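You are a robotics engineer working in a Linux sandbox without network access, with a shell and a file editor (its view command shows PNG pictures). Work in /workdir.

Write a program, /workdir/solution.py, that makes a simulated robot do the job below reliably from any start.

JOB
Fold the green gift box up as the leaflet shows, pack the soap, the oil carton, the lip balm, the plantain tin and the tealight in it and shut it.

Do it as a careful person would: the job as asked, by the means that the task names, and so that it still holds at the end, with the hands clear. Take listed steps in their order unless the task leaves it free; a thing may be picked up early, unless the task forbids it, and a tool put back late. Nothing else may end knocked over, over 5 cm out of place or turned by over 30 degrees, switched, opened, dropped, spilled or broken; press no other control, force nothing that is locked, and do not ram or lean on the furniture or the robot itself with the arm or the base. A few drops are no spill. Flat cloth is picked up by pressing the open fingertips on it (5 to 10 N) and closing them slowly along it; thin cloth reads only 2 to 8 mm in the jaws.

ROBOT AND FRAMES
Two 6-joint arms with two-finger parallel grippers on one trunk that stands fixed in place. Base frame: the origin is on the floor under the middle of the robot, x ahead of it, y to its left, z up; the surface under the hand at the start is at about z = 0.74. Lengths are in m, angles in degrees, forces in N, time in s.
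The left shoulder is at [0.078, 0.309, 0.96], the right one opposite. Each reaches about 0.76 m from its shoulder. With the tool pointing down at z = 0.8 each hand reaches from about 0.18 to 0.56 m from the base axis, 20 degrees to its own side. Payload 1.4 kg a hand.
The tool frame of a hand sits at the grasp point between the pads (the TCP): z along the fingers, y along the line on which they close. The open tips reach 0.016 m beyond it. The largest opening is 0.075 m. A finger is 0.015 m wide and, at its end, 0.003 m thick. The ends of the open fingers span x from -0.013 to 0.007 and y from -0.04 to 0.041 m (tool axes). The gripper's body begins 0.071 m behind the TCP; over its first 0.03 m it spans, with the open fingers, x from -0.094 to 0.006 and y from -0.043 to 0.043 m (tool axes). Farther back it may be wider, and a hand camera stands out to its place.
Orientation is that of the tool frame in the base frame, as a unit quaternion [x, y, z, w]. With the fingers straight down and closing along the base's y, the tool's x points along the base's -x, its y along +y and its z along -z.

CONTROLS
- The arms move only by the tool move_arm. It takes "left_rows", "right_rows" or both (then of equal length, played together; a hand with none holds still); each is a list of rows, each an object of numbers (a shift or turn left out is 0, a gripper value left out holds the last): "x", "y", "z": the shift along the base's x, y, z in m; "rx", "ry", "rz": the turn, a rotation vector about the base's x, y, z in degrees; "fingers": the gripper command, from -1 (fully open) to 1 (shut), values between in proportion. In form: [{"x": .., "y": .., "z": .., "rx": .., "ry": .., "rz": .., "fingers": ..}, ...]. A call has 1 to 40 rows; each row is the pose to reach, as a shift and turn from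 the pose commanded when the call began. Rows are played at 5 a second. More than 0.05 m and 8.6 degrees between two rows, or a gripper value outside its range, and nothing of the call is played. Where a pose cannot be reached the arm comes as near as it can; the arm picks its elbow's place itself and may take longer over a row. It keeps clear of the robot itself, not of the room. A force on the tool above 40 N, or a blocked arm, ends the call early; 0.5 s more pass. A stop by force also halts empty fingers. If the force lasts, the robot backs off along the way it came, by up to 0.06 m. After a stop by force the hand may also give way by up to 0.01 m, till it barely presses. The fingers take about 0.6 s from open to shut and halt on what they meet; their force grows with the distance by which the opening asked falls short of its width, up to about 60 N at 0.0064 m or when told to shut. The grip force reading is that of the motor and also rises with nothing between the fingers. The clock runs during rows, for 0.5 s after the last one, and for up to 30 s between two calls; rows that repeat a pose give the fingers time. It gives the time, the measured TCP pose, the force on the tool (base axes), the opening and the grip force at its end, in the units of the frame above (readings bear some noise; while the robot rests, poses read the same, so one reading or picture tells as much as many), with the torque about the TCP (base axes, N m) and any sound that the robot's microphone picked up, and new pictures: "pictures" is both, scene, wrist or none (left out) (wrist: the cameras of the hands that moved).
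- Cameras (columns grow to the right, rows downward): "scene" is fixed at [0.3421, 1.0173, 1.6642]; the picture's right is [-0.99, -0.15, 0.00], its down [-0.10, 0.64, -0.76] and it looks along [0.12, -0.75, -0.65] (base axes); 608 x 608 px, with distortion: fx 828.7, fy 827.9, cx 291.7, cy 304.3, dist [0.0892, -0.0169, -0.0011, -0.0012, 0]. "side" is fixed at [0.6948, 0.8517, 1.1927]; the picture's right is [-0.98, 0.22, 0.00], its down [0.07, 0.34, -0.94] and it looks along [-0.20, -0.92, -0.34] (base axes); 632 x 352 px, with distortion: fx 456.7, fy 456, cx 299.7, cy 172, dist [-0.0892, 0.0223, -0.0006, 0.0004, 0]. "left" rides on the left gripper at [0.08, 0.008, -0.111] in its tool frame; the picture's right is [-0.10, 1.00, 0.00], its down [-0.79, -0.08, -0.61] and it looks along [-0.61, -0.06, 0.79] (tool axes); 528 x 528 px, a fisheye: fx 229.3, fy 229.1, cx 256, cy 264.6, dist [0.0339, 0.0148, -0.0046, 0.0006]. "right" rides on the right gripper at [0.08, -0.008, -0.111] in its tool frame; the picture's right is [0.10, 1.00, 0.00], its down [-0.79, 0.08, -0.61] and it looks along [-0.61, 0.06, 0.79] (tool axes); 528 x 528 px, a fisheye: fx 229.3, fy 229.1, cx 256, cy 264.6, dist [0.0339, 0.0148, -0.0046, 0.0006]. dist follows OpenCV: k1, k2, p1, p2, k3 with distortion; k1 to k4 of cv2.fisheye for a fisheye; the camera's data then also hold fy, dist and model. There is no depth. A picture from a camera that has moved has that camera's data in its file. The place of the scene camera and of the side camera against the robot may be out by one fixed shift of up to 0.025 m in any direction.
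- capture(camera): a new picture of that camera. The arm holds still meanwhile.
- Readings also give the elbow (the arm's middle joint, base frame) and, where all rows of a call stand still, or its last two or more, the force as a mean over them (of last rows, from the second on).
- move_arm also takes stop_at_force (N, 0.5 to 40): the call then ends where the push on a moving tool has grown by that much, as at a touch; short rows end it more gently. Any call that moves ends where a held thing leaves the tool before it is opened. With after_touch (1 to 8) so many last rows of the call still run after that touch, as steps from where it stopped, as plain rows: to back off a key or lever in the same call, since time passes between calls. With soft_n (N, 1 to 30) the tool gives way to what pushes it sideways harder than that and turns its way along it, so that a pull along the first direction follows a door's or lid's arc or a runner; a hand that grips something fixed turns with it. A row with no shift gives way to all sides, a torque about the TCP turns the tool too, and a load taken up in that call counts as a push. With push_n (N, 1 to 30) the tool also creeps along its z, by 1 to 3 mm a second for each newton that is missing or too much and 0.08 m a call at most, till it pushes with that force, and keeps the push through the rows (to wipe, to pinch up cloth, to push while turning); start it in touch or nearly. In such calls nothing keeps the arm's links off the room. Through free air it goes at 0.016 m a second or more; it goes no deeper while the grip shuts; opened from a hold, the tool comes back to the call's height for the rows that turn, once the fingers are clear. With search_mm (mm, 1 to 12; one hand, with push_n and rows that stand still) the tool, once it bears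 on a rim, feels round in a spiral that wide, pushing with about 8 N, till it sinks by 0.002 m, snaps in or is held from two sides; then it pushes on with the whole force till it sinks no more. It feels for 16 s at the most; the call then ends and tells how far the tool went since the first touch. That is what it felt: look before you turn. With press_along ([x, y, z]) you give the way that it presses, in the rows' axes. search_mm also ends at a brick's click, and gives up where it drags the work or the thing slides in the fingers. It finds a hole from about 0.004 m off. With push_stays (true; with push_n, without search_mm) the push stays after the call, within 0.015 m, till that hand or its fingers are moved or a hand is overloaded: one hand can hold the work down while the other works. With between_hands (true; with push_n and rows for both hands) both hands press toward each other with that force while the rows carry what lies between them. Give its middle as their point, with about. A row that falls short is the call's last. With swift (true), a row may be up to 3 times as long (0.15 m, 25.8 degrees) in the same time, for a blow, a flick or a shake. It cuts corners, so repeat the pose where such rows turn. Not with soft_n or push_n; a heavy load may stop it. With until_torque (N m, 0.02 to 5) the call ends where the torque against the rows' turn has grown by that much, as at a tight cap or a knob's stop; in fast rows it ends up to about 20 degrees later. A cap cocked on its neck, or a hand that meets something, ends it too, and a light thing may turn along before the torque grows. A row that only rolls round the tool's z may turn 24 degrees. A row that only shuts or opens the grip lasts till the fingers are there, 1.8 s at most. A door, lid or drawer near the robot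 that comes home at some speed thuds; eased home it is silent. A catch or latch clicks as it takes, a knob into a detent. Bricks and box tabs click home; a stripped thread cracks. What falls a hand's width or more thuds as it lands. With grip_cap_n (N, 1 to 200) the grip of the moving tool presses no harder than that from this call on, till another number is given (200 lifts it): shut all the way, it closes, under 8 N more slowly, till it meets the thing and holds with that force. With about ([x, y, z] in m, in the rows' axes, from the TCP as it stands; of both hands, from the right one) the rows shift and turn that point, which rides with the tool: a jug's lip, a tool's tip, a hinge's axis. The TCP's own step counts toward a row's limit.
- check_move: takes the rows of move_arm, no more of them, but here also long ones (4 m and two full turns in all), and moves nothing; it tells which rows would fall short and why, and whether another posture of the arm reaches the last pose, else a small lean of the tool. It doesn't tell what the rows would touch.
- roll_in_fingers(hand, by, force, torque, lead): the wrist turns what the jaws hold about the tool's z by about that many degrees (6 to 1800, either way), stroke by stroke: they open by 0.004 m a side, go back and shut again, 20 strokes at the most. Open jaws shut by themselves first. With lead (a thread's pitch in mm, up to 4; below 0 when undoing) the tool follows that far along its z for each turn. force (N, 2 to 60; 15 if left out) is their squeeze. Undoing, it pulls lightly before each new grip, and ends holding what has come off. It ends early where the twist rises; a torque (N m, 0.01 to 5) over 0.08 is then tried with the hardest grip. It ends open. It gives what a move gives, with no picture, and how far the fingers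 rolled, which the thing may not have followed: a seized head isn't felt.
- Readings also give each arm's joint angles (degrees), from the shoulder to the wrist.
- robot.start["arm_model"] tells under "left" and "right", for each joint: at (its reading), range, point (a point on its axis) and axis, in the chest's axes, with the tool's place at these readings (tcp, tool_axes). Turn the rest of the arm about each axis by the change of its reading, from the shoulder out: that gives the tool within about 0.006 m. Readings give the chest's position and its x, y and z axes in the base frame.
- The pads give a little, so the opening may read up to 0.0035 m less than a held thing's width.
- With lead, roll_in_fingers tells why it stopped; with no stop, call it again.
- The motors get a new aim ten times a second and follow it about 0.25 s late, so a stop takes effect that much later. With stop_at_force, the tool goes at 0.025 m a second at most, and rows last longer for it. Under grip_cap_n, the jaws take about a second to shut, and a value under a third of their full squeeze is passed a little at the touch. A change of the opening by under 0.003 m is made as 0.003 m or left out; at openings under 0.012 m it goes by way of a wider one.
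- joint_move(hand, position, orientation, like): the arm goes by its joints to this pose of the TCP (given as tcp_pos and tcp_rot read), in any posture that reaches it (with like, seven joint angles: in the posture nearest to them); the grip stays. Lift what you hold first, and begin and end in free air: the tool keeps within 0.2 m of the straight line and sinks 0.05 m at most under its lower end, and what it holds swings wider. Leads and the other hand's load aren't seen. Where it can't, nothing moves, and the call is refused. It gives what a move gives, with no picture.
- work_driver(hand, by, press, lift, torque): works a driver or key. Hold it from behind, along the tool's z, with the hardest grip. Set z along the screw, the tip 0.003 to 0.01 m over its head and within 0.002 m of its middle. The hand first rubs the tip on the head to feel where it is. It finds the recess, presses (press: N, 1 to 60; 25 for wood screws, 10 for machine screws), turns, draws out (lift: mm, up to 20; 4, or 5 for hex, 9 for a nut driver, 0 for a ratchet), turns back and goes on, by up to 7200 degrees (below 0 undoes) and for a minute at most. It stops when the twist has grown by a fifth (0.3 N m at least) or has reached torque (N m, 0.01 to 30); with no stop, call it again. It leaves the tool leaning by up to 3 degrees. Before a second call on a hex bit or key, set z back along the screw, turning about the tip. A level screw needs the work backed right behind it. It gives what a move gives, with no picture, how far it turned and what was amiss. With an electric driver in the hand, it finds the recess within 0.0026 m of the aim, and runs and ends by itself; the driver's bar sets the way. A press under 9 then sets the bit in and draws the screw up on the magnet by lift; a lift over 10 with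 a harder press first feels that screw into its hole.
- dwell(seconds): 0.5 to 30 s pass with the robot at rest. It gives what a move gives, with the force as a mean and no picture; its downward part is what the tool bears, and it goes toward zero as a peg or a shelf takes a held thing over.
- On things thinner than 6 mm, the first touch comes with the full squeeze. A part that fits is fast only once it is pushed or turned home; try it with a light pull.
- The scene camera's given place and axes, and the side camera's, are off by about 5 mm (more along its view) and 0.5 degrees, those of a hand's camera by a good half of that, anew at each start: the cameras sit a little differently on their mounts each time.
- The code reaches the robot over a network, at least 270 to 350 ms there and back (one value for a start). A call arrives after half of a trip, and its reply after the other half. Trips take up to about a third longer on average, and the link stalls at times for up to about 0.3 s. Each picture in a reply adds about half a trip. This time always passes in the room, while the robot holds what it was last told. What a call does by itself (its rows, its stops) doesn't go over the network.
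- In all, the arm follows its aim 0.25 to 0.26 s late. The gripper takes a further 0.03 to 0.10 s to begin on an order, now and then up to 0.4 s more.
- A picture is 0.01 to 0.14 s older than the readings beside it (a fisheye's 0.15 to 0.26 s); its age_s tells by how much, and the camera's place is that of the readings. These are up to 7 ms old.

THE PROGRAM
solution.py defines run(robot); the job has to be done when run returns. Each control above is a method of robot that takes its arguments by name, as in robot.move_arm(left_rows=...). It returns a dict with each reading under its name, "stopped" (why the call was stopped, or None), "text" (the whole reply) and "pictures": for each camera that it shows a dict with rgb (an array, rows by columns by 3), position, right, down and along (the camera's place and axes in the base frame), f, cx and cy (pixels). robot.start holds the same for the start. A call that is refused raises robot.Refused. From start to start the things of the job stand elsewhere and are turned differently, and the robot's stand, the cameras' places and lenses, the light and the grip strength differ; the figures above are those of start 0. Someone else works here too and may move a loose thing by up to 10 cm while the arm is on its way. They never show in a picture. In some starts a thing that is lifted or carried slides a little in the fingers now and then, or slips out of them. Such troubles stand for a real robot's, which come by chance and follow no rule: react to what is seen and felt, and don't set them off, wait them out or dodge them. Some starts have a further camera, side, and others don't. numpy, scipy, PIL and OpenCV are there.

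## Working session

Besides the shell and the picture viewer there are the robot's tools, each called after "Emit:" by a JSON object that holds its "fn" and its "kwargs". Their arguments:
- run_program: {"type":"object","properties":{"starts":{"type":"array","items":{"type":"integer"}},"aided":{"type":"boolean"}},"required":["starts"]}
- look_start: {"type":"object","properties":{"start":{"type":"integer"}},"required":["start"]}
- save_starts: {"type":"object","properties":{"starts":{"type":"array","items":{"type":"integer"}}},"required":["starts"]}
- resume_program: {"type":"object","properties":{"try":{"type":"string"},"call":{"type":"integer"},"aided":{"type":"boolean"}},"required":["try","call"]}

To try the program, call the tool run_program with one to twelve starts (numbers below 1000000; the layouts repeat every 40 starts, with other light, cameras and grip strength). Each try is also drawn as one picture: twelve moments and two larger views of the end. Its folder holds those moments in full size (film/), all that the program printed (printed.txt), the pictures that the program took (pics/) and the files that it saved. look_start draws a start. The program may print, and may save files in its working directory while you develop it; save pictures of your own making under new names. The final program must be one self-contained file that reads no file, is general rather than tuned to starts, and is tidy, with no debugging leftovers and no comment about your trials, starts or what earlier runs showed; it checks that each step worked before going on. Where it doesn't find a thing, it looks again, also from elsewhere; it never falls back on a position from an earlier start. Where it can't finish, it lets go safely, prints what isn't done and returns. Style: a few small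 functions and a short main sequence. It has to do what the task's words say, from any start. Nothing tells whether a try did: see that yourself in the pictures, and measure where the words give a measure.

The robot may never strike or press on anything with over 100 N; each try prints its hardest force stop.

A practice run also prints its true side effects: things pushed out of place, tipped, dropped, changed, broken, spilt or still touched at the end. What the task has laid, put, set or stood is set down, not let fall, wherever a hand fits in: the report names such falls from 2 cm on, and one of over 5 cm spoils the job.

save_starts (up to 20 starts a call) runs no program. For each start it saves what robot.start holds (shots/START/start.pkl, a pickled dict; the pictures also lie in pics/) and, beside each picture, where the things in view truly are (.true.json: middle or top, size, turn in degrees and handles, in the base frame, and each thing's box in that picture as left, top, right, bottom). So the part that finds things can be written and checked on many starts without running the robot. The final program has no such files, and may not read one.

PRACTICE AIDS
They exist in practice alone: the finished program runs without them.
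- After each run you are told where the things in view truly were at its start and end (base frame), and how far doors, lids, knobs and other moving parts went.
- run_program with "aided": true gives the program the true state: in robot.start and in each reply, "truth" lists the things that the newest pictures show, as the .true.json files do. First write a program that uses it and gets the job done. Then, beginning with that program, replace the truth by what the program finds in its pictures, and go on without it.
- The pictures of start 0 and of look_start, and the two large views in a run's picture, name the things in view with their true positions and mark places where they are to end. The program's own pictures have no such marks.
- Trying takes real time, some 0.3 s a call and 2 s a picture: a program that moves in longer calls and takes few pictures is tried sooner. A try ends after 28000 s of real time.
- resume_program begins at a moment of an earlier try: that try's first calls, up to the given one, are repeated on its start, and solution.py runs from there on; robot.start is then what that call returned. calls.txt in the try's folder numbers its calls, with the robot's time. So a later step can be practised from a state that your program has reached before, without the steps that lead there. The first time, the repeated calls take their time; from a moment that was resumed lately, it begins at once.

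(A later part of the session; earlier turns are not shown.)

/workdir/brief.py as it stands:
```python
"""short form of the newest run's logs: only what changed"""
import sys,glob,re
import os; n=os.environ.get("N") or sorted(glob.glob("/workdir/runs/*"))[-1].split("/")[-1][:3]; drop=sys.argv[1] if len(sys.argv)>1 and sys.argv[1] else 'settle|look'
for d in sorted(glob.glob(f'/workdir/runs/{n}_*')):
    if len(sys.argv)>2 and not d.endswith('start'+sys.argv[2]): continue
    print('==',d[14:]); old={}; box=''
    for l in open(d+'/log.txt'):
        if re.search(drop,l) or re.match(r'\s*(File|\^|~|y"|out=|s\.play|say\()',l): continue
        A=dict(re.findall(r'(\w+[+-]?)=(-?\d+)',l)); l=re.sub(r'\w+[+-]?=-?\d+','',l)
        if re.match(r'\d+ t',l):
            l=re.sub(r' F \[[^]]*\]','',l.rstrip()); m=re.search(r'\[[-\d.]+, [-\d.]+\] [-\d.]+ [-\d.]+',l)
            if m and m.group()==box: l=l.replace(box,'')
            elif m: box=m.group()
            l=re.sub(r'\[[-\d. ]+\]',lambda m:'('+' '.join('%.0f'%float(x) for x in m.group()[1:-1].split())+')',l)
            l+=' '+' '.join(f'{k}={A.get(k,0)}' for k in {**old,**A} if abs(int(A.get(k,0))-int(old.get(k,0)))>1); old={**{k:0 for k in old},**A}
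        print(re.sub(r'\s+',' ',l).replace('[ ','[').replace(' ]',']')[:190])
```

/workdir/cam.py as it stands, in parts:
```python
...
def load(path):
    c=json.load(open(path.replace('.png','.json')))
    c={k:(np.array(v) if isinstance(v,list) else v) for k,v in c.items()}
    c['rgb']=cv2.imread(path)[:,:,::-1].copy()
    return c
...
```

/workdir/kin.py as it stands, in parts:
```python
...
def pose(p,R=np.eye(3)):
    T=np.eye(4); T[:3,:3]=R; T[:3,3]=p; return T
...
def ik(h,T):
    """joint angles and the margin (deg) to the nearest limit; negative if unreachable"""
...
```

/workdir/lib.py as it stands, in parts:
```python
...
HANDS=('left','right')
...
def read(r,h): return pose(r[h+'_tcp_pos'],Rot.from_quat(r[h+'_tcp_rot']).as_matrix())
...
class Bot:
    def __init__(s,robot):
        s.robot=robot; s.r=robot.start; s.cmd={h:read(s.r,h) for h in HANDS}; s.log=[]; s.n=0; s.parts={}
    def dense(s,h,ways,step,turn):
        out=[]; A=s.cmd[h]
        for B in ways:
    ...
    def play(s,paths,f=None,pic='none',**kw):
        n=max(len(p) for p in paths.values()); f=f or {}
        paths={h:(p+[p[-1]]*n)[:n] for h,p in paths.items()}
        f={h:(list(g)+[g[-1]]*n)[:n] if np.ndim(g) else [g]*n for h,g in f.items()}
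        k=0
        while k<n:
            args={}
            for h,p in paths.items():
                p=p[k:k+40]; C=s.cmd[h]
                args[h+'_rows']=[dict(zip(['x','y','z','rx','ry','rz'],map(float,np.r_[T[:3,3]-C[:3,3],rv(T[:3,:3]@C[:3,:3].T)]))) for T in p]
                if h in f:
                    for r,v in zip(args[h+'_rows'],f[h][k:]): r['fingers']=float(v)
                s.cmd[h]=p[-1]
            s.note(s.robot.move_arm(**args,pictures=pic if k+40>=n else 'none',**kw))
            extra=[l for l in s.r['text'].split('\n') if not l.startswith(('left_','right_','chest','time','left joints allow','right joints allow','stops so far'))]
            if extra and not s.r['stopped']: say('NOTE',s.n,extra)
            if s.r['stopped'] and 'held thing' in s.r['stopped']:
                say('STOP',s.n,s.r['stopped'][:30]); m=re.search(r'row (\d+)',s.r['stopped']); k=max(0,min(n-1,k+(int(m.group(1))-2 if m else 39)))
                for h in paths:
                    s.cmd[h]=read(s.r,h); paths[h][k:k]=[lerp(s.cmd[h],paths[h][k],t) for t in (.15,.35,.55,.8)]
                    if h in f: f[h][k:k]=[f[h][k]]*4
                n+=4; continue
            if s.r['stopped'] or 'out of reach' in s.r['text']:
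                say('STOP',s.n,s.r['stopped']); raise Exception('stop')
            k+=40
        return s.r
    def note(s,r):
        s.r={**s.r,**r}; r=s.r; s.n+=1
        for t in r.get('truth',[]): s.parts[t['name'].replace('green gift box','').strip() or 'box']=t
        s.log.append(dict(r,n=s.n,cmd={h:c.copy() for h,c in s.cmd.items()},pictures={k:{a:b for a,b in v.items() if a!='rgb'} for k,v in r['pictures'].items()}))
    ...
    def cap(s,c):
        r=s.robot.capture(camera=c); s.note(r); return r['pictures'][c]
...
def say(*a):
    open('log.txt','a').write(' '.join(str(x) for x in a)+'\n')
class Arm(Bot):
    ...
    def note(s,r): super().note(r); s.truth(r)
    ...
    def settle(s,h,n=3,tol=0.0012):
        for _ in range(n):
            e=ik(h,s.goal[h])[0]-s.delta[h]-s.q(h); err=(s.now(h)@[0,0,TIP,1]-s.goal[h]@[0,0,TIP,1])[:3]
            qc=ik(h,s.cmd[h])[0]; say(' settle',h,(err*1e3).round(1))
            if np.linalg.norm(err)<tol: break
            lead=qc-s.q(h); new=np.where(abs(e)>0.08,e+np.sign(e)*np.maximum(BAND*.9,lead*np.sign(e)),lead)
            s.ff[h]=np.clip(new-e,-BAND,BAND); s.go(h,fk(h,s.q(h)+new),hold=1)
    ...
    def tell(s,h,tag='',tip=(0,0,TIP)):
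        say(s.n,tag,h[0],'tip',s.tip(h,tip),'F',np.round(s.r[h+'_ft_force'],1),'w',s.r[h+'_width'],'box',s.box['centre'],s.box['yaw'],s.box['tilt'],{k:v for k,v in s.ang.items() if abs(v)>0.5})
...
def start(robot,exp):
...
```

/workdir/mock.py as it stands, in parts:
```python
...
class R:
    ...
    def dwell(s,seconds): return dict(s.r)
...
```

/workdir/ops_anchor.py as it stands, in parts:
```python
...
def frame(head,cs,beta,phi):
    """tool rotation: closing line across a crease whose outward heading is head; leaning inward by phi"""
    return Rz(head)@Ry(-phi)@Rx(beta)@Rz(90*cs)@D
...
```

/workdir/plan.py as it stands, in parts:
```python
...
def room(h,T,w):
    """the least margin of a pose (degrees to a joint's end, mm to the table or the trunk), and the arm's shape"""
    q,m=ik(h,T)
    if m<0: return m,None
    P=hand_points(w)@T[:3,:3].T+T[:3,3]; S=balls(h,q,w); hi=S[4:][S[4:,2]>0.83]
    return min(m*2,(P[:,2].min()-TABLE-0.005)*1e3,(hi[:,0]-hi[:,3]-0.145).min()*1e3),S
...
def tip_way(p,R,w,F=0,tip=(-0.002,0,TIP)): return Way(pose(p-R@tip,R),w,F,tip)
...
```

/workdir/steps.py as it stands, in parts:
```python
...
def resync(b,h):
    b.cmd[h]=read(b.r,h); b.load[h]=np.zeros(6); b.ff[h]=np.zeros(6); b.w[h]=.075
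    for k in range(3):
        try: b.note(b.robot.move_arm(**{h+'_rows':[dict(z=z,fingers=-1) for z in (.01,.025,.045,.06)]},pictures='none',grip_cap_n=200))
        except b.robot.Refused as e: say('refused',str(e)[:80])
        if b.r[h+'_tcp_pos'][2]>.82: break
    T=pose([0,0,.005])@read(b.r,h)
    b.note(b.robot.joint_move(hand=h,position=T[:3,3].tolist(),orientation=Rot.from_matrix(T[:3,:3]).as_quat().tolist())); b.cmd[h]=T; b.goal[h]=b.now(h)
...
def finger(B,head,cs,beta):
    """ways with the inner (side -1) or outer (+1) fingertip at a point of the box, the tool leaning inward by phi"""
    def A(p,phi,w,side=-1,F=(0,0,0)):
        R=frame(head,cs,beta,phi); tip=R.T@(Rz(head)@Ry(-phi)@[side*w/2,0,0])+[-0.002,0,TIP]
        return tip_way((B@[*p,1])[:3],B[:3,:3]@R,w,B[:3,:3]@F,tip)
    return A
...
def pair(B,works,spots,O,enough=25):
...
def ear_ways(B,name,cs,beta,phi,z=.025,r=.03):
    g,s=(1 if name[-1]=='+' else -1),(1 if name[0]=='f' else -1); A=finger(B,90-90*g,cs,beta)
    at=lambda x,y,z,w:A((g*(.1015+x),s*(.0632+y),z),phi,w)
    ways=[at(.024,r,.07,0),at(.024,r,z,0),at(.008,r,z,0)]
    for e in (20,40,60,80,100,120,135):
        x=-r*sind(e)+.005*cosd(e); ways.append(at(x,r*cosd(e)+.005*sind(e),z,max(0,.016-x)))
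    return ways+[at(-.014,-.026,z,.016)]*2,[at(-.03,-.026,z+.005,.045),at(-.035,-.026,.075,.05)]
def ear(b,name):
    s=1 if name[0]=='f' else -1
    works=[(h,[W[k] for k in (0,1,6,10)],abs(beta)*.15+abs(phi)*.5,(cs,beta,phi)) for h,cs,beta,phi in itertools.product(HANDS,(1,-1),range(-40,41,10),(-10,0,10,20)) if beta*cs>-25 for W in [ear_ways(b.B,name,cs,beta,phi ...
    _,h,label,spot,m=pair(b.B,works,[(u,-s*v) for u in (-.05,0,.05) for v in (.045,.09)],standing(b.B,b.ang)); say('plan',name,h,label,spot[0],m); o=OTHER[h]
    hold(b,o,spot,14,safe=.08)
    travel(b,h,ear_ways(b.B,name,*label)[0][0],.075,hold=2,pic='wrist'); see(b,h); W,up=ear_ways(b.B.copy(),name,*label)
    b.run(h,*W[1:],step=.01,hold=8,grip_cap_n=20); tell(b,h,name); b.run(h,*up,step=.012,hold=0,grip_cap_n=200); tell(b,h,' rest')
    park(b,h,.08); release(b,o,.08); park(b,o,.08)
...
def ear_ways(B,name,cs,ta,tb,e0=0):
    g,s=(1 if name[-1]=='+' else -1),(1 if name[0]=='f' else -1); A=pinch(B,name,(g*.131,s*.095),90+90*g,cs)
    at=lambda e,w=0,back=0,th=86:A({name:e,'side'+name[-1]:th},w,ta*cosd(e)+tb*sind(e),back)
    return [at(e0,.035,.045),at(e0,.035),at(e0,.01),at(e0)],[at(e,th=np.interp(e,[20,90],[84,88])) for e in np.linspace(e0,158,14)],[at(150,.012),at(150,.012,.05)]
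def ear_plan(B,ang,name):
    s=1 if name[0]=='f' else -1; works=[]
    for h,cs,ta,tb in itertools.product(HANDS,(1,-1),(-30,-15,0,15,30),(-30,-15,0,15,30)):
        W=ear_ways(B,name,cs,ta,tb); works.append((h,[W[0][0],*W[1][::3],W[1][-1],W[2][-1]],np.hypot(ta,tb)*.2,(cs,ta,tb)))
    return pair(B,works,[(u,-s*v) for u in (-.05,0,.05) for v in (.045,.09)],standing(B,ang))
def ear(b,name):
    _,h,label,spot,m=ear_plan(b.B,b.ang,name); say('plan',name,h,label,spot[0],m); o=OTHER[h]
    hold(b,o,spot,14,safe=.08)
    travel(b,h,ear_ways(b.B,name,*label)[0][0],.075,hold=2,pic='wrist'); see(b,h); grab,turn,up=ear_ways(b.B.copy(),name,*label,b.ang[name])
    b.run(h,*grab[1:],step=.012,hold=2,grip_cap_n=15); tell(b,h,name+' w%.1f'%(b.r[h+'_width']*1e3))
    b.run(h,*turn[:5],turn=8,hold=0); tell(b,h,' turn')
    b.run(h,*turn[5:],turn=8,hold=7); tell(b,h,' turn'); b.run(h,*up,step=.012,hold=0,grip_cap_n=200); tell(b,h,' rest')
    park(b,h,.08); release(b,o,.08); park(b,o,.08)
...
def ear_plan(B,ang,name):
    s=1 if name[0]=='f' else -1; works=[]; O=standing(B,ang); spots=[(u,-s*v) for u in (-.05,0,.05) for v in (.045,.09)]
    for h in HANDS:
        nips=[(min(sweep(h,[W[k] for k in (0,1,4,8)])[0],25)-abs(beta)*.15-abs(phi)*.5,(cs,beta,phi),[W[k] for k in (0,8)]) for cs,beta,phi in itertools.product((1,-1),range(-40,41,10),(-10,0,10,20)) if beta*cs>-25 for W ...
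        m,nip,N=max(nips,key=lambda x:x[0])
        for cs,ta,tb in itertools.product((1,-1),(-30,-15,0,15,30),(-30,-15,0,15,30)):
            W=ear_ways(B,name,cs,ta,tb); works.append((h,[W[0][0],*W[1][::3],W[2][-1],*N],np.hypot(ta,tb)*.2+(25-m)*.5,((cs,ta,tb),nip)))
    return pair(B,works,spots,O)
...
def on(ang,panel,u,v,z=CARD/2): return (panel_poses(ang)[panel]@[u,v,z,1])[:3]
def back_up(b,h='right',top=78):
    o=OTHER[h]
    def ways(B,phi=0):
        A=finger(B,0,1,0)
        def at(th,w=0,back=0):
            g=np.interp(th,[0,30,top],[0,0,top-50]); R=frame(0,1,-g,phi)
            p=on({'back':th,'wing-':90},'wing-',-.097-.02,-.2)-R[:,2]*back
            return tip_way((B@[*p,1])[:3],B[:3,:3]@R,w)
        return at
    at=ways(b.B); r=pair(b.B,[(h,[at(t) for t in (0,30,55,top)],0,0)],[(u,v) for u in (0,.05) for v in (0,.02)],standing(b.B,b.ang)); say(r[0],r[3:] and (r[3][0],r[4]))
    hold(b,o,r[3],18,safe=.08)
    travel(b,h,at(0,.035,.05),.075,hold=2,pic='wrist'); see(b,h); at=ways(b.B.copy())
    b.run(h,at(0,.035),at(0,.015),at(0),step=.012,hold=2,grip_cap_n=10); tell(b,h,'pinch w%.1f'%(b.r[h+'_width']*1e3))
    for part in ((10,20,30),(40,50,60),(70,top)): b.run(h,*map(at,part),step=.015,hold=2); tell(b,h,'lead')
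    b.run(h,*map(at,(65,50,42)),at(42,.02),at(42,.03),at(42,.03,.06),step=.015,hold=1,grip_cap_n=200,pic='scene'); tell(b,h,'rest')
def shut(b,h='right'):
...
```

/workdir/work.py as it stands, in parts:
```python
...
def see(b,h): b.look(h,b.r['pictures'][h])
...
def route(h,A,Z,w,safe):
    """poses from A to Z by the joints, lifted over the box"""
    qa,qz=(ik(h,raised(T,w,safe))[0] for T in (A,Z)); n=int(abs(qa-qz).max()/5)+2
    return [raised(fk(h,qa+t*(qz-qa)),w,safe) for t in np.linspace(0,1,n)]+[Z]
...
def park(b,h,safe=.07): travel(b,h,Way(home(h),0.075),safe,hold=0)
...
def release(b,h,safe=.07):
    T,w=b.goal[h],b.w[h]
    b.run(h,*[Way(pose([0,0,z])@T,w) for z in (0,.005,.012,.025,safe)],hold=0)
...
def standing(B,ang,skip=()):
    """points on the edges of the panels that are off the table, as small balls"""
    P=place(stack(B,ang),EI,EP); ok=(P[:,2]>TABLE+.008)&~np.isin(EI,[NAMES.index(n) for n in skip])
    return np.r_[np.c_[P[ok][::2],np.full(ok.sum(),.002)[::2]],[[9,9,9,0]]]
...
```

```bash
cd /workdir; python3 - <<'E'
import pickle,numpy as np
from steps import *
S=pickle.load(open('runs/064_start34/snaps.pkl','rb'))[317][3]
W=ear_ways(S['B'],'bear+',-1,-10,0,-9,89)[0][0]
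for T in route('right',S['goal']['right'],W[0],.075,.075): print(T[:3,3],ik('right',T)[0].round(),round(ik('right',T)[1]))
print(S['delta'],S['cmd']['right'][:3,3])
L=pickle.load(open('runs/064_start34/log.pkl','rb'))
for r in L[-2:]: print(r['right_joint angles'],r['right_tcp_pos'])
E
grep -n "LO+" lib.py | cut -c1-150
```

```text
[ 0.28 -0.45  0.96] [-34.   8. 100.  72.  90.  -4.] 16
[ 0.3088 -0.4429  0.9577] [-29.  13.  95.  72.  89.  -9.] 16
[ 0.3378 -0.432   0.9536] [-25.  17.  90.  72.  88. -14.] 16
[ 0.3664 -0.4172  0.948 ] [-20.  22.  85.  73.  87. -19.] 15
[ 0.394  -0.3984  0.9407] [-15.  27.  81.  73.  86. -24.] 15
[ 0.42   -0.3757  0.9319] [-11.  31.  76.  74.  85. -29.] 14
[ 0.4438 -0.3492  0.9217] [ -6.  36.  71.  74.  84. -34.] 14
[ 0.4649 -0.3192  0.91  ] [ -2.  40.  66.  75.  83. -38.] 13
[ 0.4828 -0.2859  0.8971] [  3.  45.  61.  75.  82. -43.] 13
[ 0.4968 -0.2499  0.883 ] [  8.  49.  56.  75.  81. -48.] 13
[ 0.5066 -0.2114  0.8678] [ 12.  54.  51.  76.  80. -53.] 12
[ 0.5118 -0.1712  0.8516] [ 17.  58.  46.  76.  79. -58.] 12
[ 0.5121 -0.1297  0.8346] [ 21.  63.  42.  77.  78. -63.] 11
[ 0.5121 -0.1297  0.8288] [ 21.  63.  43.  75.  78. -63.] 13
{'left': array([ 0.379 , -1.2055,  2.316 , -1.925 ,  0.8616,  0.4501]), 'right': array([ 0.8562,  0.253 , -0.3311,  1.4761,  2.8295,  1.0053])} [ 0.2845 -0.4541  0.9683]
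[-31.0, 9.2, 0.0, 87.3, 76.9, 74.7, -0.1] [0.3356, -0.4147, 1.0146]
[-16.8, 34.5, 0.0, 57.2, 87.2, 69.2, -19.9] [0.4362, -0.3663, 0.9947]
125:            T=fk(h,np.clip(aim(q,La+t*(Lb-La))+s.ff[h],LO+4,HI-4)); d,a=dist(C,T); m=int(max(d/0.048,a/8.3))+1
```

```bash
cd /workdir; python3 - <<'E'
s=open('lib.py').read()
s=s.replace("                for h in paths:\n                    s.cmd[h]=read(s.r,h);","                s.cmd={h:read(s.r,h) for h in HANDS}\n                for h in paths:\n                    s.cmd[h]=read(s.r,h);")
open('lib.py','w').write(s)
E
cat > solution.py <<'E'
import sys; sys.path.insert(0,'/workdir')
from steps import *
def run(robot): start(robot,exp)
def exp(b):
    resync(b,'right'); park(b,'right')
    r=ear_plan(b.B,b.ang,'bear+'); say(r[0],r[1:3],r[4:])
    if r[0]>-8: ear(b,'bear+'); b.cap('scene'); tell(b,'left','ear')
    back_up(b); shut(b)
E
python3 - <<'E'
import pickle
L=pickle.load(open('/workdir/runs/059_start34/log.pkl','rb'))
for r in L:
    if r['stopped']: print(r['stopped']); print(r['text'][-500:])
E
```

```text
stopped in row 2 (left hand): the held thing left the tool; the commanded pose is now the measured one
_moment: [-0.05, -0.08, -0.05]
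right_width: 0.0
right_gripper_force: 43.8
right_joint angles: [27.9, 31.8, 0.0, 129.4, -13.7, 82.7, 54.0]
right_elbow: [0.201, -0.2261, 1.1839]
left joints allow a turn about the tool's z of: [140.0, -100.0]
chest position: [-0.0002, -0.0001, 0.9601]
chest axes: [[1.0, 0.0, 0.0002], [0.0, 1.0, 0.0001], [-0.0002, -0.0001, 1.0]]
stops so far: 2, the hardest at 40 N
stopped in row 2 (left hand): the held thing left the tool; the commanded pose is now the measured one
```

Emit:
{"fn": "resume_program", "kwargs": {"try": "061_start34", "call": 313, "aided": true}}

```text
start 34: the program ran to its end; ended at 1082 s after 13 calls; force stops 0; side effects: none; picture: runs/065_start34/film.png
truly, at the start (base frame, m): green gift box middle [0.405, 0.019, 0.741], turned 167.0 degrees; soap middle [0.338, 0.381, 0.75], turned -9.0 degrees; green gift box inside top [0.405, 0.017, 0.743], turned 167.0 degrees; oil carton middle [0.383, -0.374, 0.751], turned -83.0 degrees; lip balm middle [0.336, -0.292, 0.751], turned 177.0 degrees; plantain tin middle [0.372, 0.285, 0.749], turned -25.0 degrees; tealight middle [0.435, 0.294, 0.748], turned -90.0 degrees; green gift box right back ear middle [0.262, -0.04, 0.741], turned to 0.0 degrees (shut 90.0, open 0.0); green gift box right lid wing middle [0.251, -0.13, 0.741], turned to 0.0 degrees (shut 90.0, open 0.0); green gift box right front ear middle [0.304, 0.138, 0.741], turned to -0.0 degrees (shut 90.0, open 0.0); green gift box back wall middle [0.384, -0.07, 0.741], turned to -0.0 degrees (shut 90.0, open 0.0); green gift box right side middle [0.282, 0.048, 0.741], turned to 0.0 degrees (shut 90.0, open 0.0); green gift box lid middle [0.364, -0.154, 0.741], turned to 0.0 degrees (shut 90.0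, open 0.0); green gift box wall top middle [0.433, 0.134, 0.741], turned to -0.0 degrees (shut 90.0, open 0.0); green gift box front wall middle [0.426, 0.107, 0.741], turned to -0.0 degrees (shut 90.0, open 0.0); green gift box inner wall middle [0.439, 0.161, 0.741], turned to 0.0 degrees (shut 90.0, open 0.0)
truly, at the end (base frame, m): green gift box middle [0.414, -0.01, 0.741], turned 175.0 degrees; soap middle [0.338, 0.381, 0.75], turned -9.0 degrees; green gift box inside top [0.414, -0.011, 0.743], turned 175.0 degrees; oil carton middle [0.383, -0.374, 0.751], turned -83.0 degrees; lip balm middle [0.337, -0.308, 0.751], turned 178.0 degrees; plantain tin middle [0.372, 0.285, 0.749], turned -25.0 degrees; tealight middle [0.435, 0.294, 0.748], turned -90.0 degrees; green gift box lid flap middle [0.392, -0.249, 0.762], turned to 85.3 degrees (shut 90.0, open 0.0); green gift box right lid wing middle [0.3, -0.18, 0.76], turned to 86.4 degrees (shut 90.0, open 0.0); lid middle [0.13, 0.76, 0.974], turned -140.0 degrees; lavender oil bottle middle [0.13, 0.76, 0.94], turned -140.0 degrees; green gift box lid middle [0.398, -0.186, 0.742], turned to -0.2 degrees (shut 90.0, open 0.0); green gift box left lid wing middle [0.494, -0.198, 0.76], turned to 90.1 degrees (shut 90.0, open 0.0); desk fan middle [0.391, 0.825, 1.099], turned -176.0 degrees; green gift box right back ear middle [0.333, -0.07, 0.767], turned to 80.8 degrees (shut 90.0, open 0.0); green gift box back wall middle [0.406, -0.101, 0.742], turned to 0.1 degrees (shut 90.0, open 0.0)
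truly, parts that move: green gift box right back ear turns from 90 (shut) to 0 (open) degrees: 0 at the start, 0 to 80.8 on the way, 80.8 at the end; green gift box right lid wing turns from 90 (shut) to 0 (open) degrees: 0 at the start, 0 to 86.4 on the way, 86.4 at the end; green gift box right front ear turns from 90 (shut) to 0 (open) degrees: -0 at the start, -0 to 89.6 on the way, 89.6 at the end; green gift box back wall turns from 90 (shut) to 0 (open) degrees: -0 at the start, -0 to 0.2 on the way, 0.1 at the end; green gift box right side turns from 90 (shut) to 0 (open) degrees: 0 at the start, 0 to 88.8 on the way, 88.6 at the end; green gift box lid turns from 90 (shut) to 0 (open) degrees: 0 at the start, -0.2 to 0 on the way, -0.2 at the end; green gift box wall top turns from 90 (shut) to 0 (open) degrees: -0 at the start, -0 to 81.5 on the way, 81.5 at the end; green gift box front wall turns from 90 (shut) to 0 (open) degrees: -0 at the start, -0 to 89.5 on the way, 89.5 at the end
```

```bash
cd /workdir; python3 brief.py | sed 's/ e(.*) o([^)]*)//' | cut -c1-220
```

```text
== 065_start34
resumed /workdir/runs/061_start34/snaps.pkl 315 
margin right -0.8234711830649815 
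3.3631525937257427 ('right', (-1, -10, 0)) ((20, 9, 7),) 
plan bear+ right (-1, -10, 0) (-0.05, 0.03) (20, 9, 7) 
320 t1048 hold l (-59 30 5) [0.41, -0.009] 175.0 0 bear-=81 wing-=86 fear-=90 side-=89 top=82 front=90 inner=98 flap=85 wing+=90 bear+=-9 side+=89 fear+=90
322 t1058 bear+ w30.5 r (85 -101 24) (115 -101 21) [0.411, -0.01] 175.0 0 
323 t1065 turn r (78 -34 26) (74 -37 27) [0.415, -0.009] 176.0 1 bear+=140
324 t1068 rest r (61 -50 68) (60 -70 68) [0.415, -0.012] 175.0 0 bear+=77
328 t1081 ear l (-196 480 204) (-153 419 204) [0.414, -0.01] 175.0 0 
-999 () 
Traceback (most recent call last): 
IndexError: tuple index out of range 
 
```

```bash
cd /workdir; python3 - <<'E'
import pickle,numpy as np
from steps import *
S=pickle.load(open('runs/065_start34/snaps.pkl','rb')); S=S[max(S)][3]; B=S['B']
for x in (.385,.415,.44):
  B=pose([x,0,TABLE],Rz(0))
  for cs in (1,-1):
   for phi in (0,15):
    for g1 in (10,28):
        o=[]
        for th in (0,30,55,78):
            g=np.interp(th,[0,30,78],[0,0,g1]); R=frame(0,cs,-g,phi); p=on({'back':th,'wing-':90+phi},'wing-',-.117,-.2)
            T=tip_way((B@[*p,1])[:3],B[:3,:3]@R,0)[0]; o.append((round(room('right',T,0)[0]),ik('right',T)[0].round().astype(int).tolist()))
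        if x==.415: print(cs,phi,g1,o)
E
```

```text
1 0 10 [(87, [29, 23, 128, 29, 90, -61]), (86, [33, 16, 119, 45, 90, -57]), (59, [42, 21, 104, 58, 94, -48]), (37, [49, 32, 86, 70, 97, -40])]
1 0 28 [(87, [29, 23, 128, 29, 90, -61]), (86, [33, 16, 119, 45, 90, -57]), (45, [45, 28, 97, 65, 100, -44]), (1, [53, 48, 68, 87, 106, -33])]
1 15 10 [(52, [33, 16, 141, 10, 98, -58]), (54, [38, 8, 132, 28, 99, -53]), (61, [47, 13, 116, 44, 104, -43]), (63, [54, 25, 98, 56, 108, -35])]
1 15 28 [(52, [33, 16, 141, 10, 98, -58]), (54, [38, 8, 132, 28, 99, -53]), (70, [50, 21, 108, 52, 111, -38]), (23, [57, 42, 79, 77, 117, -25])]
-1 0 10 [(31, [13, 18, 136, 26, 90, 103]), (19, [18, 9, 128, 43, 90, 108]), (-2, [30, 11, 116, 56, 95, 120]), (-12, [40, 18, 102, 66, 98, 130])]
-1 0 28 [(31, [13, 18, 136, 26, 90, 103]), (19, [18, 9, 128, 43, 90, 108]), (-8, [35, 15, 110, 63, 102, 126]), (-22, [47, 31, 86, 84, 109, 140])]
-1 15 10 [(27, [15, 10, 150, 5, 94, 105]), (14, [22, -2, 142, 25, 95, 111]), (-6, [34, 0, 129, 41, 103, 124]), (-18, [45, 10, 115, 52, 108, 136])]
-1 15 28 [(27, [15, 10, 150, 5, 94, 105]), (14, [22, -2, 142, 25, 95, 111]), (-13, [40, 6, 123, 49, 111, 131]), (-31, [52, 24, 98, 73, 118, 149])]
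```

```bash
cd /workdir; sed -i "s/def back_up(b,h='right',top=78)/def back_up(b,h='right',top=74)/; s/\[0,0,top-50\]/[0,0,13]/" steps.py; cat > solution.py <<'E'
import sys; sys.path.insert(0,'/workdir')
from steps import *
def run(robot): start(robot,exp)
def exp(b):
    back_up(b); shut(b)
E
tail -3 runs/065_start34/calls.txt; python3 - <<'E'
import pickle,numpy as np
from steps import *
S=pickle.load(open('runs/065_start34/snaps.pkl','rb')); S=S[max(S)][3]; B=S['B']
W=[]
for th in (0,30,55,74):
    g=np.interp(th,[0,30,74],[0,0,13]); R=frame(0,1,-g,0); p=on({'back':th,'wing-':90},'wing-',-.117,-.2); W.append(tip_way((B@[*p,1])[:3],B[:3,:3]@R,0))
r=pair(B,[('right',W,0,0)],[(u,v) for u in (0,.05) for v in (0,.02)],standing(B,S['ang'])); print(r)
for cs in (1,-1):
  for th,lid,lean in ((30,0,45),(60,0,45),(90,0,45),(90,45,40),(90,90,25)):
    T=finger(B,-90,cs,0)(on({'back':th,'lid':lid},'lid',0,-.22,0),-lean,0,1)[0]; print(cs,round(room('right',T,0)[0]),ik('right',T)[0].round())
E
```

```text
324 1075.5 s move_arm
325 1081.3 s move_arm
326 1081.6 s capture
(np.float64(2.203824619968645), 'right', 0, ((0.05, 0), array([[-0.9551,  0.2574,  0.147 ],
       [ 0.1592,  0.8639, -0.4779],
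       [-0.25  , -0.433 , -0.866 ]])), (33, 5, 7))
1 86 [ -6.  35. 106.  40.  45.  -2.]
1 87 [  2.  27. 105.  41.  45.  10.]
1 92 [ 13.  26. 102.  35.  48.  25.]
1 108 [24. 34. 95. 29. 56. 36.]
1 100 [32. 48. 81. 35. 70. 40.]
-1 -59 [ -7.  22. 130.  31.  45. 177.]
-1 -49 [   4.   11.  128.   32.   46. -167.]
-1 -31 [  18.   10.  124.   24.   50. -149.]
-1 -18 [  31.   20.  117.   17.   59. -136.]
-1 -15 [  40.   35.  104.   22.   72. -133.]
```

Emit:
{"fn": "resume_program", "kwargs": {"try": "065_start34", "call": 325, "aided": true}}

```text
start 34: the program ran to its end; ended at 1184 s after 38 calls; force stops 0; side effects: none; picture: runs/066_start34/film.png
truly, at the start (base frame, m): green gift box middle [0.405, 0.019, 0.741], turned 167.0 degrees; soap middle [0.338, 0.381, 0.75], turned -9.0 degrees; green gift box inside top [0.405, 0.017, 0.743], turned 167.0 degrees; oil carton middle [0.383, -0.374, 0.751], turned -83.0 degrees; lip balm middle [0.336, -0.292, 0.751], turned 177.0 degrees; plantain tin middle [0.372, 0.285, 0.749], turned -25.0 degrees; tealight middle [0.435, 0.294, 0.748], turned -90.0 degrees; green gift box right back ear middle [0.262, -0.04, 0.741], turned to 0.0 degrees (shut 90.0, open 0.0); green gift box right lid wing middle [0.251, -0.13, 0.741], turned to 0.0 degrees (shut 90.0, open 0.0); green gift box right front ear middle [0.304, 0.138, 0.741], turned to -0.0 degrees (shut 90.0, open 0.0); green gift box back wall middle [0.384, -0.07, 0.741], turned to -0.0 degrees (shut 90.0, open 0.0); green gift box right side middle [0.282, 0.048, 0.741], turned to 0.0 degrees (shut 90.0, open 0.0); green gift box lid middle [0.364, -0.154, 0.741], turned to 0.0 degrees (shut 90.0, open 0.0); green gift box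 wall top middle [0.433, 0.134, 0.741], turned to -0.0 degrees (shut 90.0, open 0.0); green gift box front wall middle [0.426, 0.107, 0.741], turned to -0.0 degrees (shut 90.0, open 0.0); green gift box inner wall middle [0.439, 0.161, 0.741], turned to 0.0 degrees (shut 90.0, open 0.0)
truly, at the end (base frame, m): green gift box middle [0.456, 0.227, 0.752], turned 175.0 degrees; soap middle [0.338, 0.381, 0.75], turned -9.0 degrees; green gift box inside top [0.456, 0.225, 0.753], turned 175.0 degrees; oil carton middle [0.383, -0.374, 0.751], turned -83.0 degrees; lip balm middle [0.337, -0.308, 0.751], turned 178.0 degrees; plantain tin middle [0.372, 0.305, 0.749], turned -31.0 degrees; tealight middle [0.435, 0.298, 0.748], turned -90.0 degrees; green gift box wall top middle [0.461, 0.282, 0.811], turned to 81.7 degrees (shut 90.0, open 0.0); green gift box right side middle [0.354, 0.232, 0.777], turned to 88.7 degrees (shut 90.0, open 0.0); green gift box front wall middle [0.462, 0.289, 0.788], turned to 89.5 degrees (shut 90.0, open 0.0); green gift box inner wall middle [0.461, 0.282, 0.788], turned to 97.3 degrees (shut 90.0, open 0.0); lid middle [0.13, 0.76, 0.974], turned -140.0 degrees; lavender oil bottle middle [0.13, 0.76, 0.94], turned -140.0 degrees; green gift box right back ear middle [0.376, 0.165, 0.766], turned to 84.0 degrees (shut 90.0, open 0.0); green gift box right lid wing middle [0.346, 0.093, 0.821], turned to 87.0 degrees (shut 90.0, open 0.0); desk fan middle [0.391, 0.825, 1.099], turned -176.0 degrees
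truly, parts that move: green gift box right back ear turns from 90 (shut) to 0 (open) degrees: 0 at the start, 0 to 86.5 on the way, 84 at the end; green gift box right lid wing turns from 90 (shut) to 0 (open) degrees: 0 at the start, 0 to 90.4 on the way, 87 at the end; green gift box right front ear turns from 90 (shut) to 0 (open) degrees: -0 at the start, -0 to 89.9 on the way, 89.9 at the end; green gift box back wall turns from 90 (shut) to 0 (open) degrees: -0 at the start, -0 to 84.8 on the way, 34.9 at the end; green gift box right side turns from 90 (shut) to 0 (open) degrees: 0 at the start, 0 to 88.8 on the way, 88.7 at the end; green gift box lid turns from 90 (shut) to 0 (open) degrees: 0 at the start, -0.4 to 42 on the way, 16.3 at the end; green gift box wall top turns from 90 (shut) to 0 (open) degrees: -0 at the start, -0 to 81.7 on the way, 81.7 at the end; green gift box front wall turns from 90 (shut) to 0 (open) degrees: -0 at the start, -0 to 89.5 on the way, 89.5 at the end
```

```bash
cd /workdir; python3 brief.py | sed 's/ e(.*) o([^)]*)//' | cut -c1-220
```

```text
== 066_start34
resumed /workdir/runs/065_start34/snaps.pkl 328 
2.203824619968645 ((0.05, 0), (33, 5, 7)) 
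330 t1091 hold l (45 -0 3) [0.414, -0.01] 175.0 0 bear-=81 wing-=86 fear-=90 side-=89 top=82 front=90 inner=98 flap=85 wing+=90 bear+=77 side+=89 fear+=90
332 t1103 pinch w2.7 r (-98 -202 16) [0.414, -0.011] 174.0 0 wing-=90
333 t1105 lead r (-102 -173 78) [0.414, -0.011] 175.0 0 back=20 lid=12
334 t1108 lead r (-101 -127 111) [0.414, -0.01] 174.0 1 flap=82 bear+=81 back=27 lid=39
335 t1110 lead r (-103 -96 129) [0.414, -0.011] 175.0 0 flap=76 bear+=87 back=58 lid=16
336 t1114 rest r (-114 -145 165) (-84 -146 164) [0.414, -0.012] 175.0 0 wing-=87 bear+=79 back=20
room 77.41950069337666 
338 t1123 behind r (-5 -222 16) [0.415, -0.012] 175.0 0 lid=14
339 t1126 push r (0 -148 127) bear+=81 back=28 lid=42
340 t1129 push r (-2 -60 153) bear+=88 back=70 lid=35
341 t1131 push r (-5 -24 145) wing+=85 back=85 lid=33
347 t1142 down r (-8 -141 105) [0.483, 0.136] 155.0 0 bear-=86 flap=70 wing+=91 bear+=86 back=51 lid=20
348 t1144 down r (-9 -160 92) [0.485, 0.164] 158.0 0 back=44
352 t1149 tuck l (-25 -123 71) [0.455, 0.16] 175.0 0 back=40 lid=23
354 t1152 down r (-27 -147 80) [0.456, 0.161] 175.0 0 back=38 lid=25
356 t1154 down r (-28 -141 67) [0.454, 0.161] 176.0 0 flap=84 back=35 lid=31
359 t1161 down r (-27 -179 49) [0.456, 0.196] 175.0 1 lid=17
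360 t1163 down r (-30 -202 30) [0.455, 0.214] 176.0 9 
361 t1164 down r (-30 -224 7) [0.456, 0.224] 175.0 9 
364 t1171 end r (-99 -656 203) (-131 -724 203) [0.456, 0.227] 175.0 9 back=35
366 t1183 end r (-100 -656 203) (-132 -724 203) 
```

```bash
cd /workdir; cat >> steps.py <<'E'
def lid_way(B):
    def at(th,lid=0,back=0,N=0,s=.065,H=0):
        lean=np.interp(lid,[30,90],[48,25])
        return finger(B,-90,1,0)(on({'back':th,'lid':lid},'lid',0,-.1157-s,-back),-lean,0,1,(0,H,-N))
    return at
def shut(b,h='right'):
    o=OTHER[h]; at=lid_way(b.B.copy())
    b.run(h,at(85,10,s=.1),at(70,5,s=.1),at(50,5,s=.1,back=.015),at(45,5,s=.09,back=.03),step=.015,hold=1); tell(b,h,'rest')
    release(b,o,.08)
    def tuck(v,z,N=0): return finger(b.B,90,-1,0)((0,v,z),-42,0,-1,(0,0,-N))
    b.run(o,tuck(.063,.09),tuck(.063,.075),hold=2,pic='wrist'); see(b,o); b.run(o,tuck(.062,.06),step=.008,hold=0); b.settle(o,1)
    b.run(o,tuck(.062,.056),*[tuck(.062,.053,n) for n in (0,2,5,9,14)],hold=1); tell(b,o,'ridge'); at=lid_way(b.B.copy())
    for part in (((55,5),(70,10)),((85,15),(90,30,0,1)),((91,40,0,2),(91,50,0,3)),((91,56,0,3),(91,62,0,3.5))): b.run(h,*[at(*p,H=2) for p in part],step=.01,hold=2,pic='scene'); tell(b,h,'push')
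    b.settle(h,1); tell(b,h,'set')
    b.run(o,tuck(.062,.053,5),tuck(.062,.053),tuck(.07,.058),tuck(.085,.068),tuck(.085,.078),step=.008,hold=1); tell(b,o,'off')
    b.run(o,tuck(.07,.078),tuck(.052,.076),step=.008,hold=1); b.settle(o,2); b.cap('scene'); tell(b,o,'tuck')
    for l in (70,78): b.run(h,at(91,l,N=4),step=.006,hold=1); b.settle(h,1); tell(b,h,'down')
    b.run(o,tuck(.09,.08),hold=0); park(b,o,.08)
    for l,N in ((84,5),(90,7),(90,14)): b.run(h,at(91,l,N=N),step=.006,hold=2); tell(b,h,'down')
    release(b,h,.08); tell(b,h,'up'); park(b,h,.12); b.cap('scene'); tell(b,h,'end'); b.note(b.robot.dwell(seconds=10)); b.cap('scene'); tell(b,h,'end')
E
sed -i 's/back_up(b); //' solution.py; sed -n '336,341p' runs/066_start34/calls.txt
```

```text
336 1126.8 s move_arm
337 1129.6 s move_arm
338 1131.8 s move_arm
339 1134.8 s move_arm
340 1136.2 s move_arm
341 1137.8 s move_arm
```

Emit:
{"fn": "resume_program", "kwargs": {"try": "066_start34", "call": 338, "aided": true}}

```text
start 34: the program ran to its end; ended at 1201 s after 30 calls; force stops 0; side effects: none; picture: runs/067_start34/film.png
truly, at the start (base frame, m): green gift box middle [0.405, 0.019, 0.741], turned 167.0 degrees; soap middle [0.338, 0.381, 0.75], turned -9.0 degrees; green gift box inside top [0.405, 0.017, 0.743], turned 167.0 degrees; oil carton middle [0.383, -0.374, 0.751], turned -83.0 degrees; lip balm middle [0.336, -0.292, 0.751], turned 177.0 degrees; plantain tin middle [0.372, 0.285, 0.749], turned -25.0 degrees; tealight middle [0.435, 0.294, 0.748], turned -90.0 degrees; green gift box right back ear middle [0.262, -0.04, 0.741], turned to 0.0 degrees (shut 90.0, open 0.0); green gift box right lid wing middle [0.251, -0.13, 0.741], turned to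 0.0 degrees (shut 90.0, open 0.0); green gift box right front ear middle [0.304, 0.138, 0.741], turned to -0.0 degrees (shut 90.0, open 0.0); green gift box back wall middle [0.384, -0.07, 0.741], turned to -0.0 degrees (shut 90.0, open 0.0); green gift box right side middle [0.282, 0.048, 0.741], turned to 0.0 degrees (shut 90.0, open 0.0); green gift box lid middle [0.364, -0.154, 0.741], turned to 0.0 degrees (shut 90.0, open 0.0); green gift box wall top middle [0.433, 0.134, 0.741], turned to -0.0 degrees (shut 90.0, open 0.0); green gift box front wall middle [0.426, 0.107, 0.741], turned to -0.0 degrees (shut 90.0, open 0.0); green gift box inner wall middle [0.439, 0.161, 0.741], turned to 0.0 degrees (shut 90.0, open 0.0)
truly, at the end (base frame, m): green gift box middle [0.438, 0.093, 0.741], turned 173.0 degrees; soap middle [0.338, 0.381, 0.75], turned -9.0 degrees; green gift box inside top [0.438, 0.091, 0.743], turned 173.0 degrees; oil carton middle [0.383, -0.374, 0.751], turned -83.0 degrees; lip balm middle [0.337, -0.308, 0.751], turned 178.0 degrees; plantain tin middle [0.372, 0.285, 0.749], turned -25.0 degrees; tealight middle [0.435, 0.294, 0.748], turned -90.0 degrees; lid middle [0.13, 0.76, 0.974], turned -140.0 degrees; lavender oil bottle middle [0.13, 0.76, 0.94], turned -140.0 degrees; green gift box wall top middle [0.446, 0.156, 0.79], turned to 90.6 degrees (shut 90.0, open 0.0); green gift box front wall middle [0.447, 0.159, 0.766], turned to 89.4 degrees (shut 90.0, open 0.0); green gift box inner wall middle [0.446, 0.152, 0.766], turned to 88.5 degrees (shut 90.0, open 0.0); desk fan middle [0.391, 0.825, 1.099], turned -176.0 degrees; green gift box right side middle [0.337, 0.106, 0.766], turned to 89.2 degrees (shut 90.0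, open 0.0); green gift box right lid wing middle [0.331, 0.029, 0.843], turned to 87.1 degrees (shut 90.0, open 0.0)
truly, parts that move: green gift box right back ear turns from 90 (shut) to 0 (open) degrees: 0 at the start, 0 to 90.1 on the way, 86.9 at the end; green gift box right lid wing turns from 90 (shut) to 0 (open) degrees: 0 at the start, 0 to 90.4 on the way, 87.1 at the end; green gift box right front ear turns from 90 (shut) to 0 (open) degrees: -0 at the start, -0 to -0 on the way, -0 at the end; green gift box back wall turns from 90 (shut) to 0 (open) degrees: -0 at the start, -0 to 90.5 on the way, 55.8 at the end; green gift box right side turns from 90 (shut) to 0 (open) degrees: 0 at the start, 0 to 89.2 on the way, 89.2 at the end; green gift box lid turns from 90 (shut) to 0 (open) degrees: 0 at the start, -0.4 to 73.2 on the way, 43.8 at the end; green gift box wall top turns from 90 (shut) to 0 (open) degrees: -0 at the start, -0 to 90.6 on the way, 90.6 at the end; green gift box front wall turns from 90 (shut) to 0 (open) degrees: -0 at the start, -0 to 90.2 on the way, 89.4 at the end
```

```bash
cd /workdir; python3 brief.py | sed 's/ e(.*) o([^)]*)//' | cut -c1-220
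```

```text
== 067_start34
resumed /workdir/runs/066_start34/snaps.pkl 341 
342 t1136 rest r (-4 -183 79) [0.415, -0.012] 175.0 0 bear-=82 wing-=87 fear-=90 back=38 side-=89 lid=17 top=82 front=90 inner=97 flap=76 wing+=85 bear+=84 side+=89 fear+=90
347 t1147 ridge l (-1 63 52) [0.415, -0.013] 175.0 0 back=36 top=85 inner=94
348 t1150 push r (-4 -93 113) back=65 lid=22 top=89 inner=90
349 t1153 push r (-6 -33 106) back=90 lid=33
350 t1155 push r (-6 -15 88) bear-=90 lid=58
351 t1157 push r (-6 -11 82) lid=64
352 t1158 set r (-6 -11 82) 
353 t1162 off l (-1 80 75) [0.416, -0.007] 176.0 0 lid=68 flap=73
357 t1166 tuck l (0 57 75) [0.417, -0.008] 176.0 0 lid=71 flap=90
359 t1169 down r (-5 -11 76) [0.417, -0.009] 176.0 0 back=88 lid=73 flap=92
361 t1172 down r (-5 -8 75) back=90 lid=70 flap=96
364 t1179 down r (-6 -10 76) [0.423, 0.002] 177.0 0 bear+=90
365 t1180 down r (-6 -9 75) wing+=87
366 t1182 down r (-6 -10 73) 
367 t1184 up r (-6 -83 133) [0.437, 0.073] 174.0 0 bear-=87 back=56 lid=44 flap=87 bear+=87
369 t1189 end r (-75 -524 205) (-104 -592 205) [0.438, 0.093] 173.0 0 
371 t1200 end r (-77 -523 204) (-106 -592 204) 
```

```bash
cd /workdir; cat >> steps.py <<'E'
def shut(b,h='right'):
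    o=OTHER[h]; at=lid_way(b.B.copy())
    def tuck(v,z,N=0): return finger(b.B,90,-1,0)((0,v,z),-42,0,-1,(0,-N,0))
    b.run(o,tuck(.046,.074,2),step=.008,hold=1); b.settle(o,2); tell(b,o,'tuck')
    for l in (72,78): b.run(h,at(91,l,N=5),step=.006,hold=2); tell(b,h,'down')
    b.run(o,tuck(.09,.08),hold=0); park(b,o,.08)
    for l,N in ((84,6),(90,8),(90,14)): b.run(h,at(91,l,N=N),step=.006,hold=2); tell(b,h,'down')
    b.cap('scene')
    b.run(h,at(90,90,N=5),at(90,90),at(90,85),at(90,75),at(90,60),hold=2); tell(b,h,'up'); park(b,h,.16); b.cap('scene'); tell(b,h,'end'); b.note(b.robot.dwell(seconds=10)); b.cap('scene'); tell(b,h,'end')
E
sed -n '350,356p' runs/067_start34/calls.txt
```

```text
350 1162.0 s move_arm
351 1164.0 s move_arm
352 1165.2 s move_arm
353 1166.4 s move_arm
354 1166.9 s capture
355 1168.5 s move_arm
356 1169.9 s move_arm
```

Emit:
{"fn": "resume_program", "kwargs": {"try": "067_start34", "call": 353, "aided": true}}

```text
start 34: the program ran to its end; ended at 1203 s after 16 calls; force stops 0; side effects: none; picture: runs/068_start34/film.png
truly, at the start (base frame, m): green gift box middle [0.405, 0.019, 0.741], turned 167.0 degrees; soap middle [0.338, 0.381, 0.75], turned -9.0 degrees; green gift box inside top [0.405, 0.017, 0.743], turned 167.0 degrees; oil carton middle [0.383, -0.374, 0.751], turned -83.0 degrees; lip balm middle [0.336, -0.292, 0.751], turned 177.0 degrees; plantain tin middle [0.372, 0.285, 0.749], turned -25.0 degrees; tealight middle [0.435, 0.294, 0.748], turned -90.0 degrees; green gift box right back ear middle [0.262, -0.04, 0.741], turned to 0.0 degrees (shut 90.0, open 0.0); green gift box right lid wing middle [0.251, -0.13, 0.741], turned to 0.0 degrees (shut 90.0, open 0.0); green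 gift box right front ear middle [0.304, 0.138, 0.741], turned to -0.0 degrees (shut 90.0, open 0.0); green gift box back wall middle [0.384, -0.07, 0.741], turned to -0.0 degrees (shut 90.0, open 0.0); green gift box right side middle [0.282, 0.048, 0.741], turned to 0.0 degrees (shut 90.0, open 0.0); green gift box lid middle [0.364, -0.154, 0.741], turned to 0.0 degrees (shut 90.0, open 0.0); green gift box wall top middle [0.433, 0.134, 0.741], turned to -0.0 degrees (shut 90.0, open 0.0); green gift box front wall middle [0.426, 0.107, 0.741], turned to -0.0 degrees (shut 90.0, open 0.0); green gift box inner wall middle [0.439, 0.161, 0.741], turned to 0.0 degrees (shut 90.0, open 0.0)
truly, at the end (base frame, m): green gift box middle [0.422, 0.011, 0.741], turned 177.0 degrees; soap middle [0.338, 0.381, 0.75], turned -9.0 degrees; green gift box inside top [0.422, 0.01, 0.743], turned 177.0 degrees; oil carton middle [0.383, -0.374, 0.751], turned -83.0 degrees; lip balm middle [0.337, -0.308, 0.751], turned 178.0 degrees; plantain tin middle [0.372, 0.285, 0.749], turned -25.0 degrees; tealight middle [0.435, 0.294, 0.748], turned -90.0 degrees; lid middle [0.13, 0.76, 0.974], turned -140.0 degrees; lavender oil bottle middle [0.13, 0.76, 0.94], turned -140.0 degrees; desk fan middle [0.391, 0.825, 1.099], turned -176.0 degrees; green gift box lid middle [0.418, -0.07, 0.838], turned to 56.1 degrees (shut 90.0, open 0.0); green gift box right lid wing middle [0.321, -0.047, 0.836], turned to 87.1 degrees (shut 90.0, open 0.0); green gift box wall top middle [0.425, 0.075, 0.791], turned to 90.5 degrees (shut 90.0, open 0.0); green gift box lid flap middle [0.42, -0.033, 0.893], turned to 86.5 degrees (shut 90.0, open 0.0); green gift box right back ear middle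 [0.345, -0.05, 0.766], turned to 86.7 degrees (shut 90.0, open 0.0); green gift box back wall middle [0.418, -0.071, 0.76], turned to 49.8 degrees (shut 90.0, open 0.0)
truly, parts that move: green gift box right back ear turns from 90 (shut) to 0 (open) degrees: 0 at the start, 0 to 91.2 on the way, 86.7 at the end; green gift box right lid wing turns from 90 (shut) to 0 (open) degrees: 0 at the start, 0 to 87.9 on the way, 87.1 at the end; green gift box right front ear turns from 90 (shut) to 0 (open) degrees: -0 at the start, -0 to -0 on the way, -0 at the end; green gift box back wall turns from 90 (shut) to 0 (open) degrees: -0 at the start, -0 to 90.6 on the way, 49.8 at the end; green gift box right side turns from 90 (shut) to 0 (open) degrees: 0 at the start, 0 to 88.7 on the way, 88.7 at the end; green gift box lid turns from 90 (shut) to 0 (open) degrees: 0 at the start, 0 to 92.7 on the way, 56.1 at the end; green gift box wall top turns from 90 (shut) to 0 (open) degrees: -0 at the start, -0 to 90.5 on the way, 90.5 at the end; green gift box front wall turns from 90 (shut) to 0 (open) degrees: -0 at the start, -0 to 90.2 on the way, 89.4 at the end
```

```bash
cd /workdir; python3 brief.py | sed 's/ e(.*) o([^)]*)//' | cut -c1-220
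```

```text
== 068_start34
resumed /workdir/runs/067_start34/snaps.pkl 357 
360 t1170 tuck l (1 50 72) [0.417, -0.009] 176.0 0 bear-=89 wing-=87 fear-=90 back=87 side-=89 lid=75 top=90 front=89 inner=89 flap=115 wing+=85 bear+=89 side+=89 fear+=90
361 t1172 down r (-5 -10 69) lid=81 flap=110
362 t1173 down r (-5 -5 55) [0.418, -0.01] 176.0 0 bear-=91 back=90 lid=92 flap=88 bear+=91
365 t1180 down r (-5 -5 54) 
366 t1181 down r (-6 -5 53) 
367 t1183 down r (-6 -6 52) 
369 t1186 up r (-3 -19 82) [0.419, -0.004] 176.0 0 bear-=89 back=85 lid=72 wing+=88 bear+=89
371 t1191 end r (-101 -434 204) (-135 -501 204) [0.422, 0.011] 177.0 0 lid=56
373 t1202 end r (-103 -435 204) (-137 -501 204) 
```

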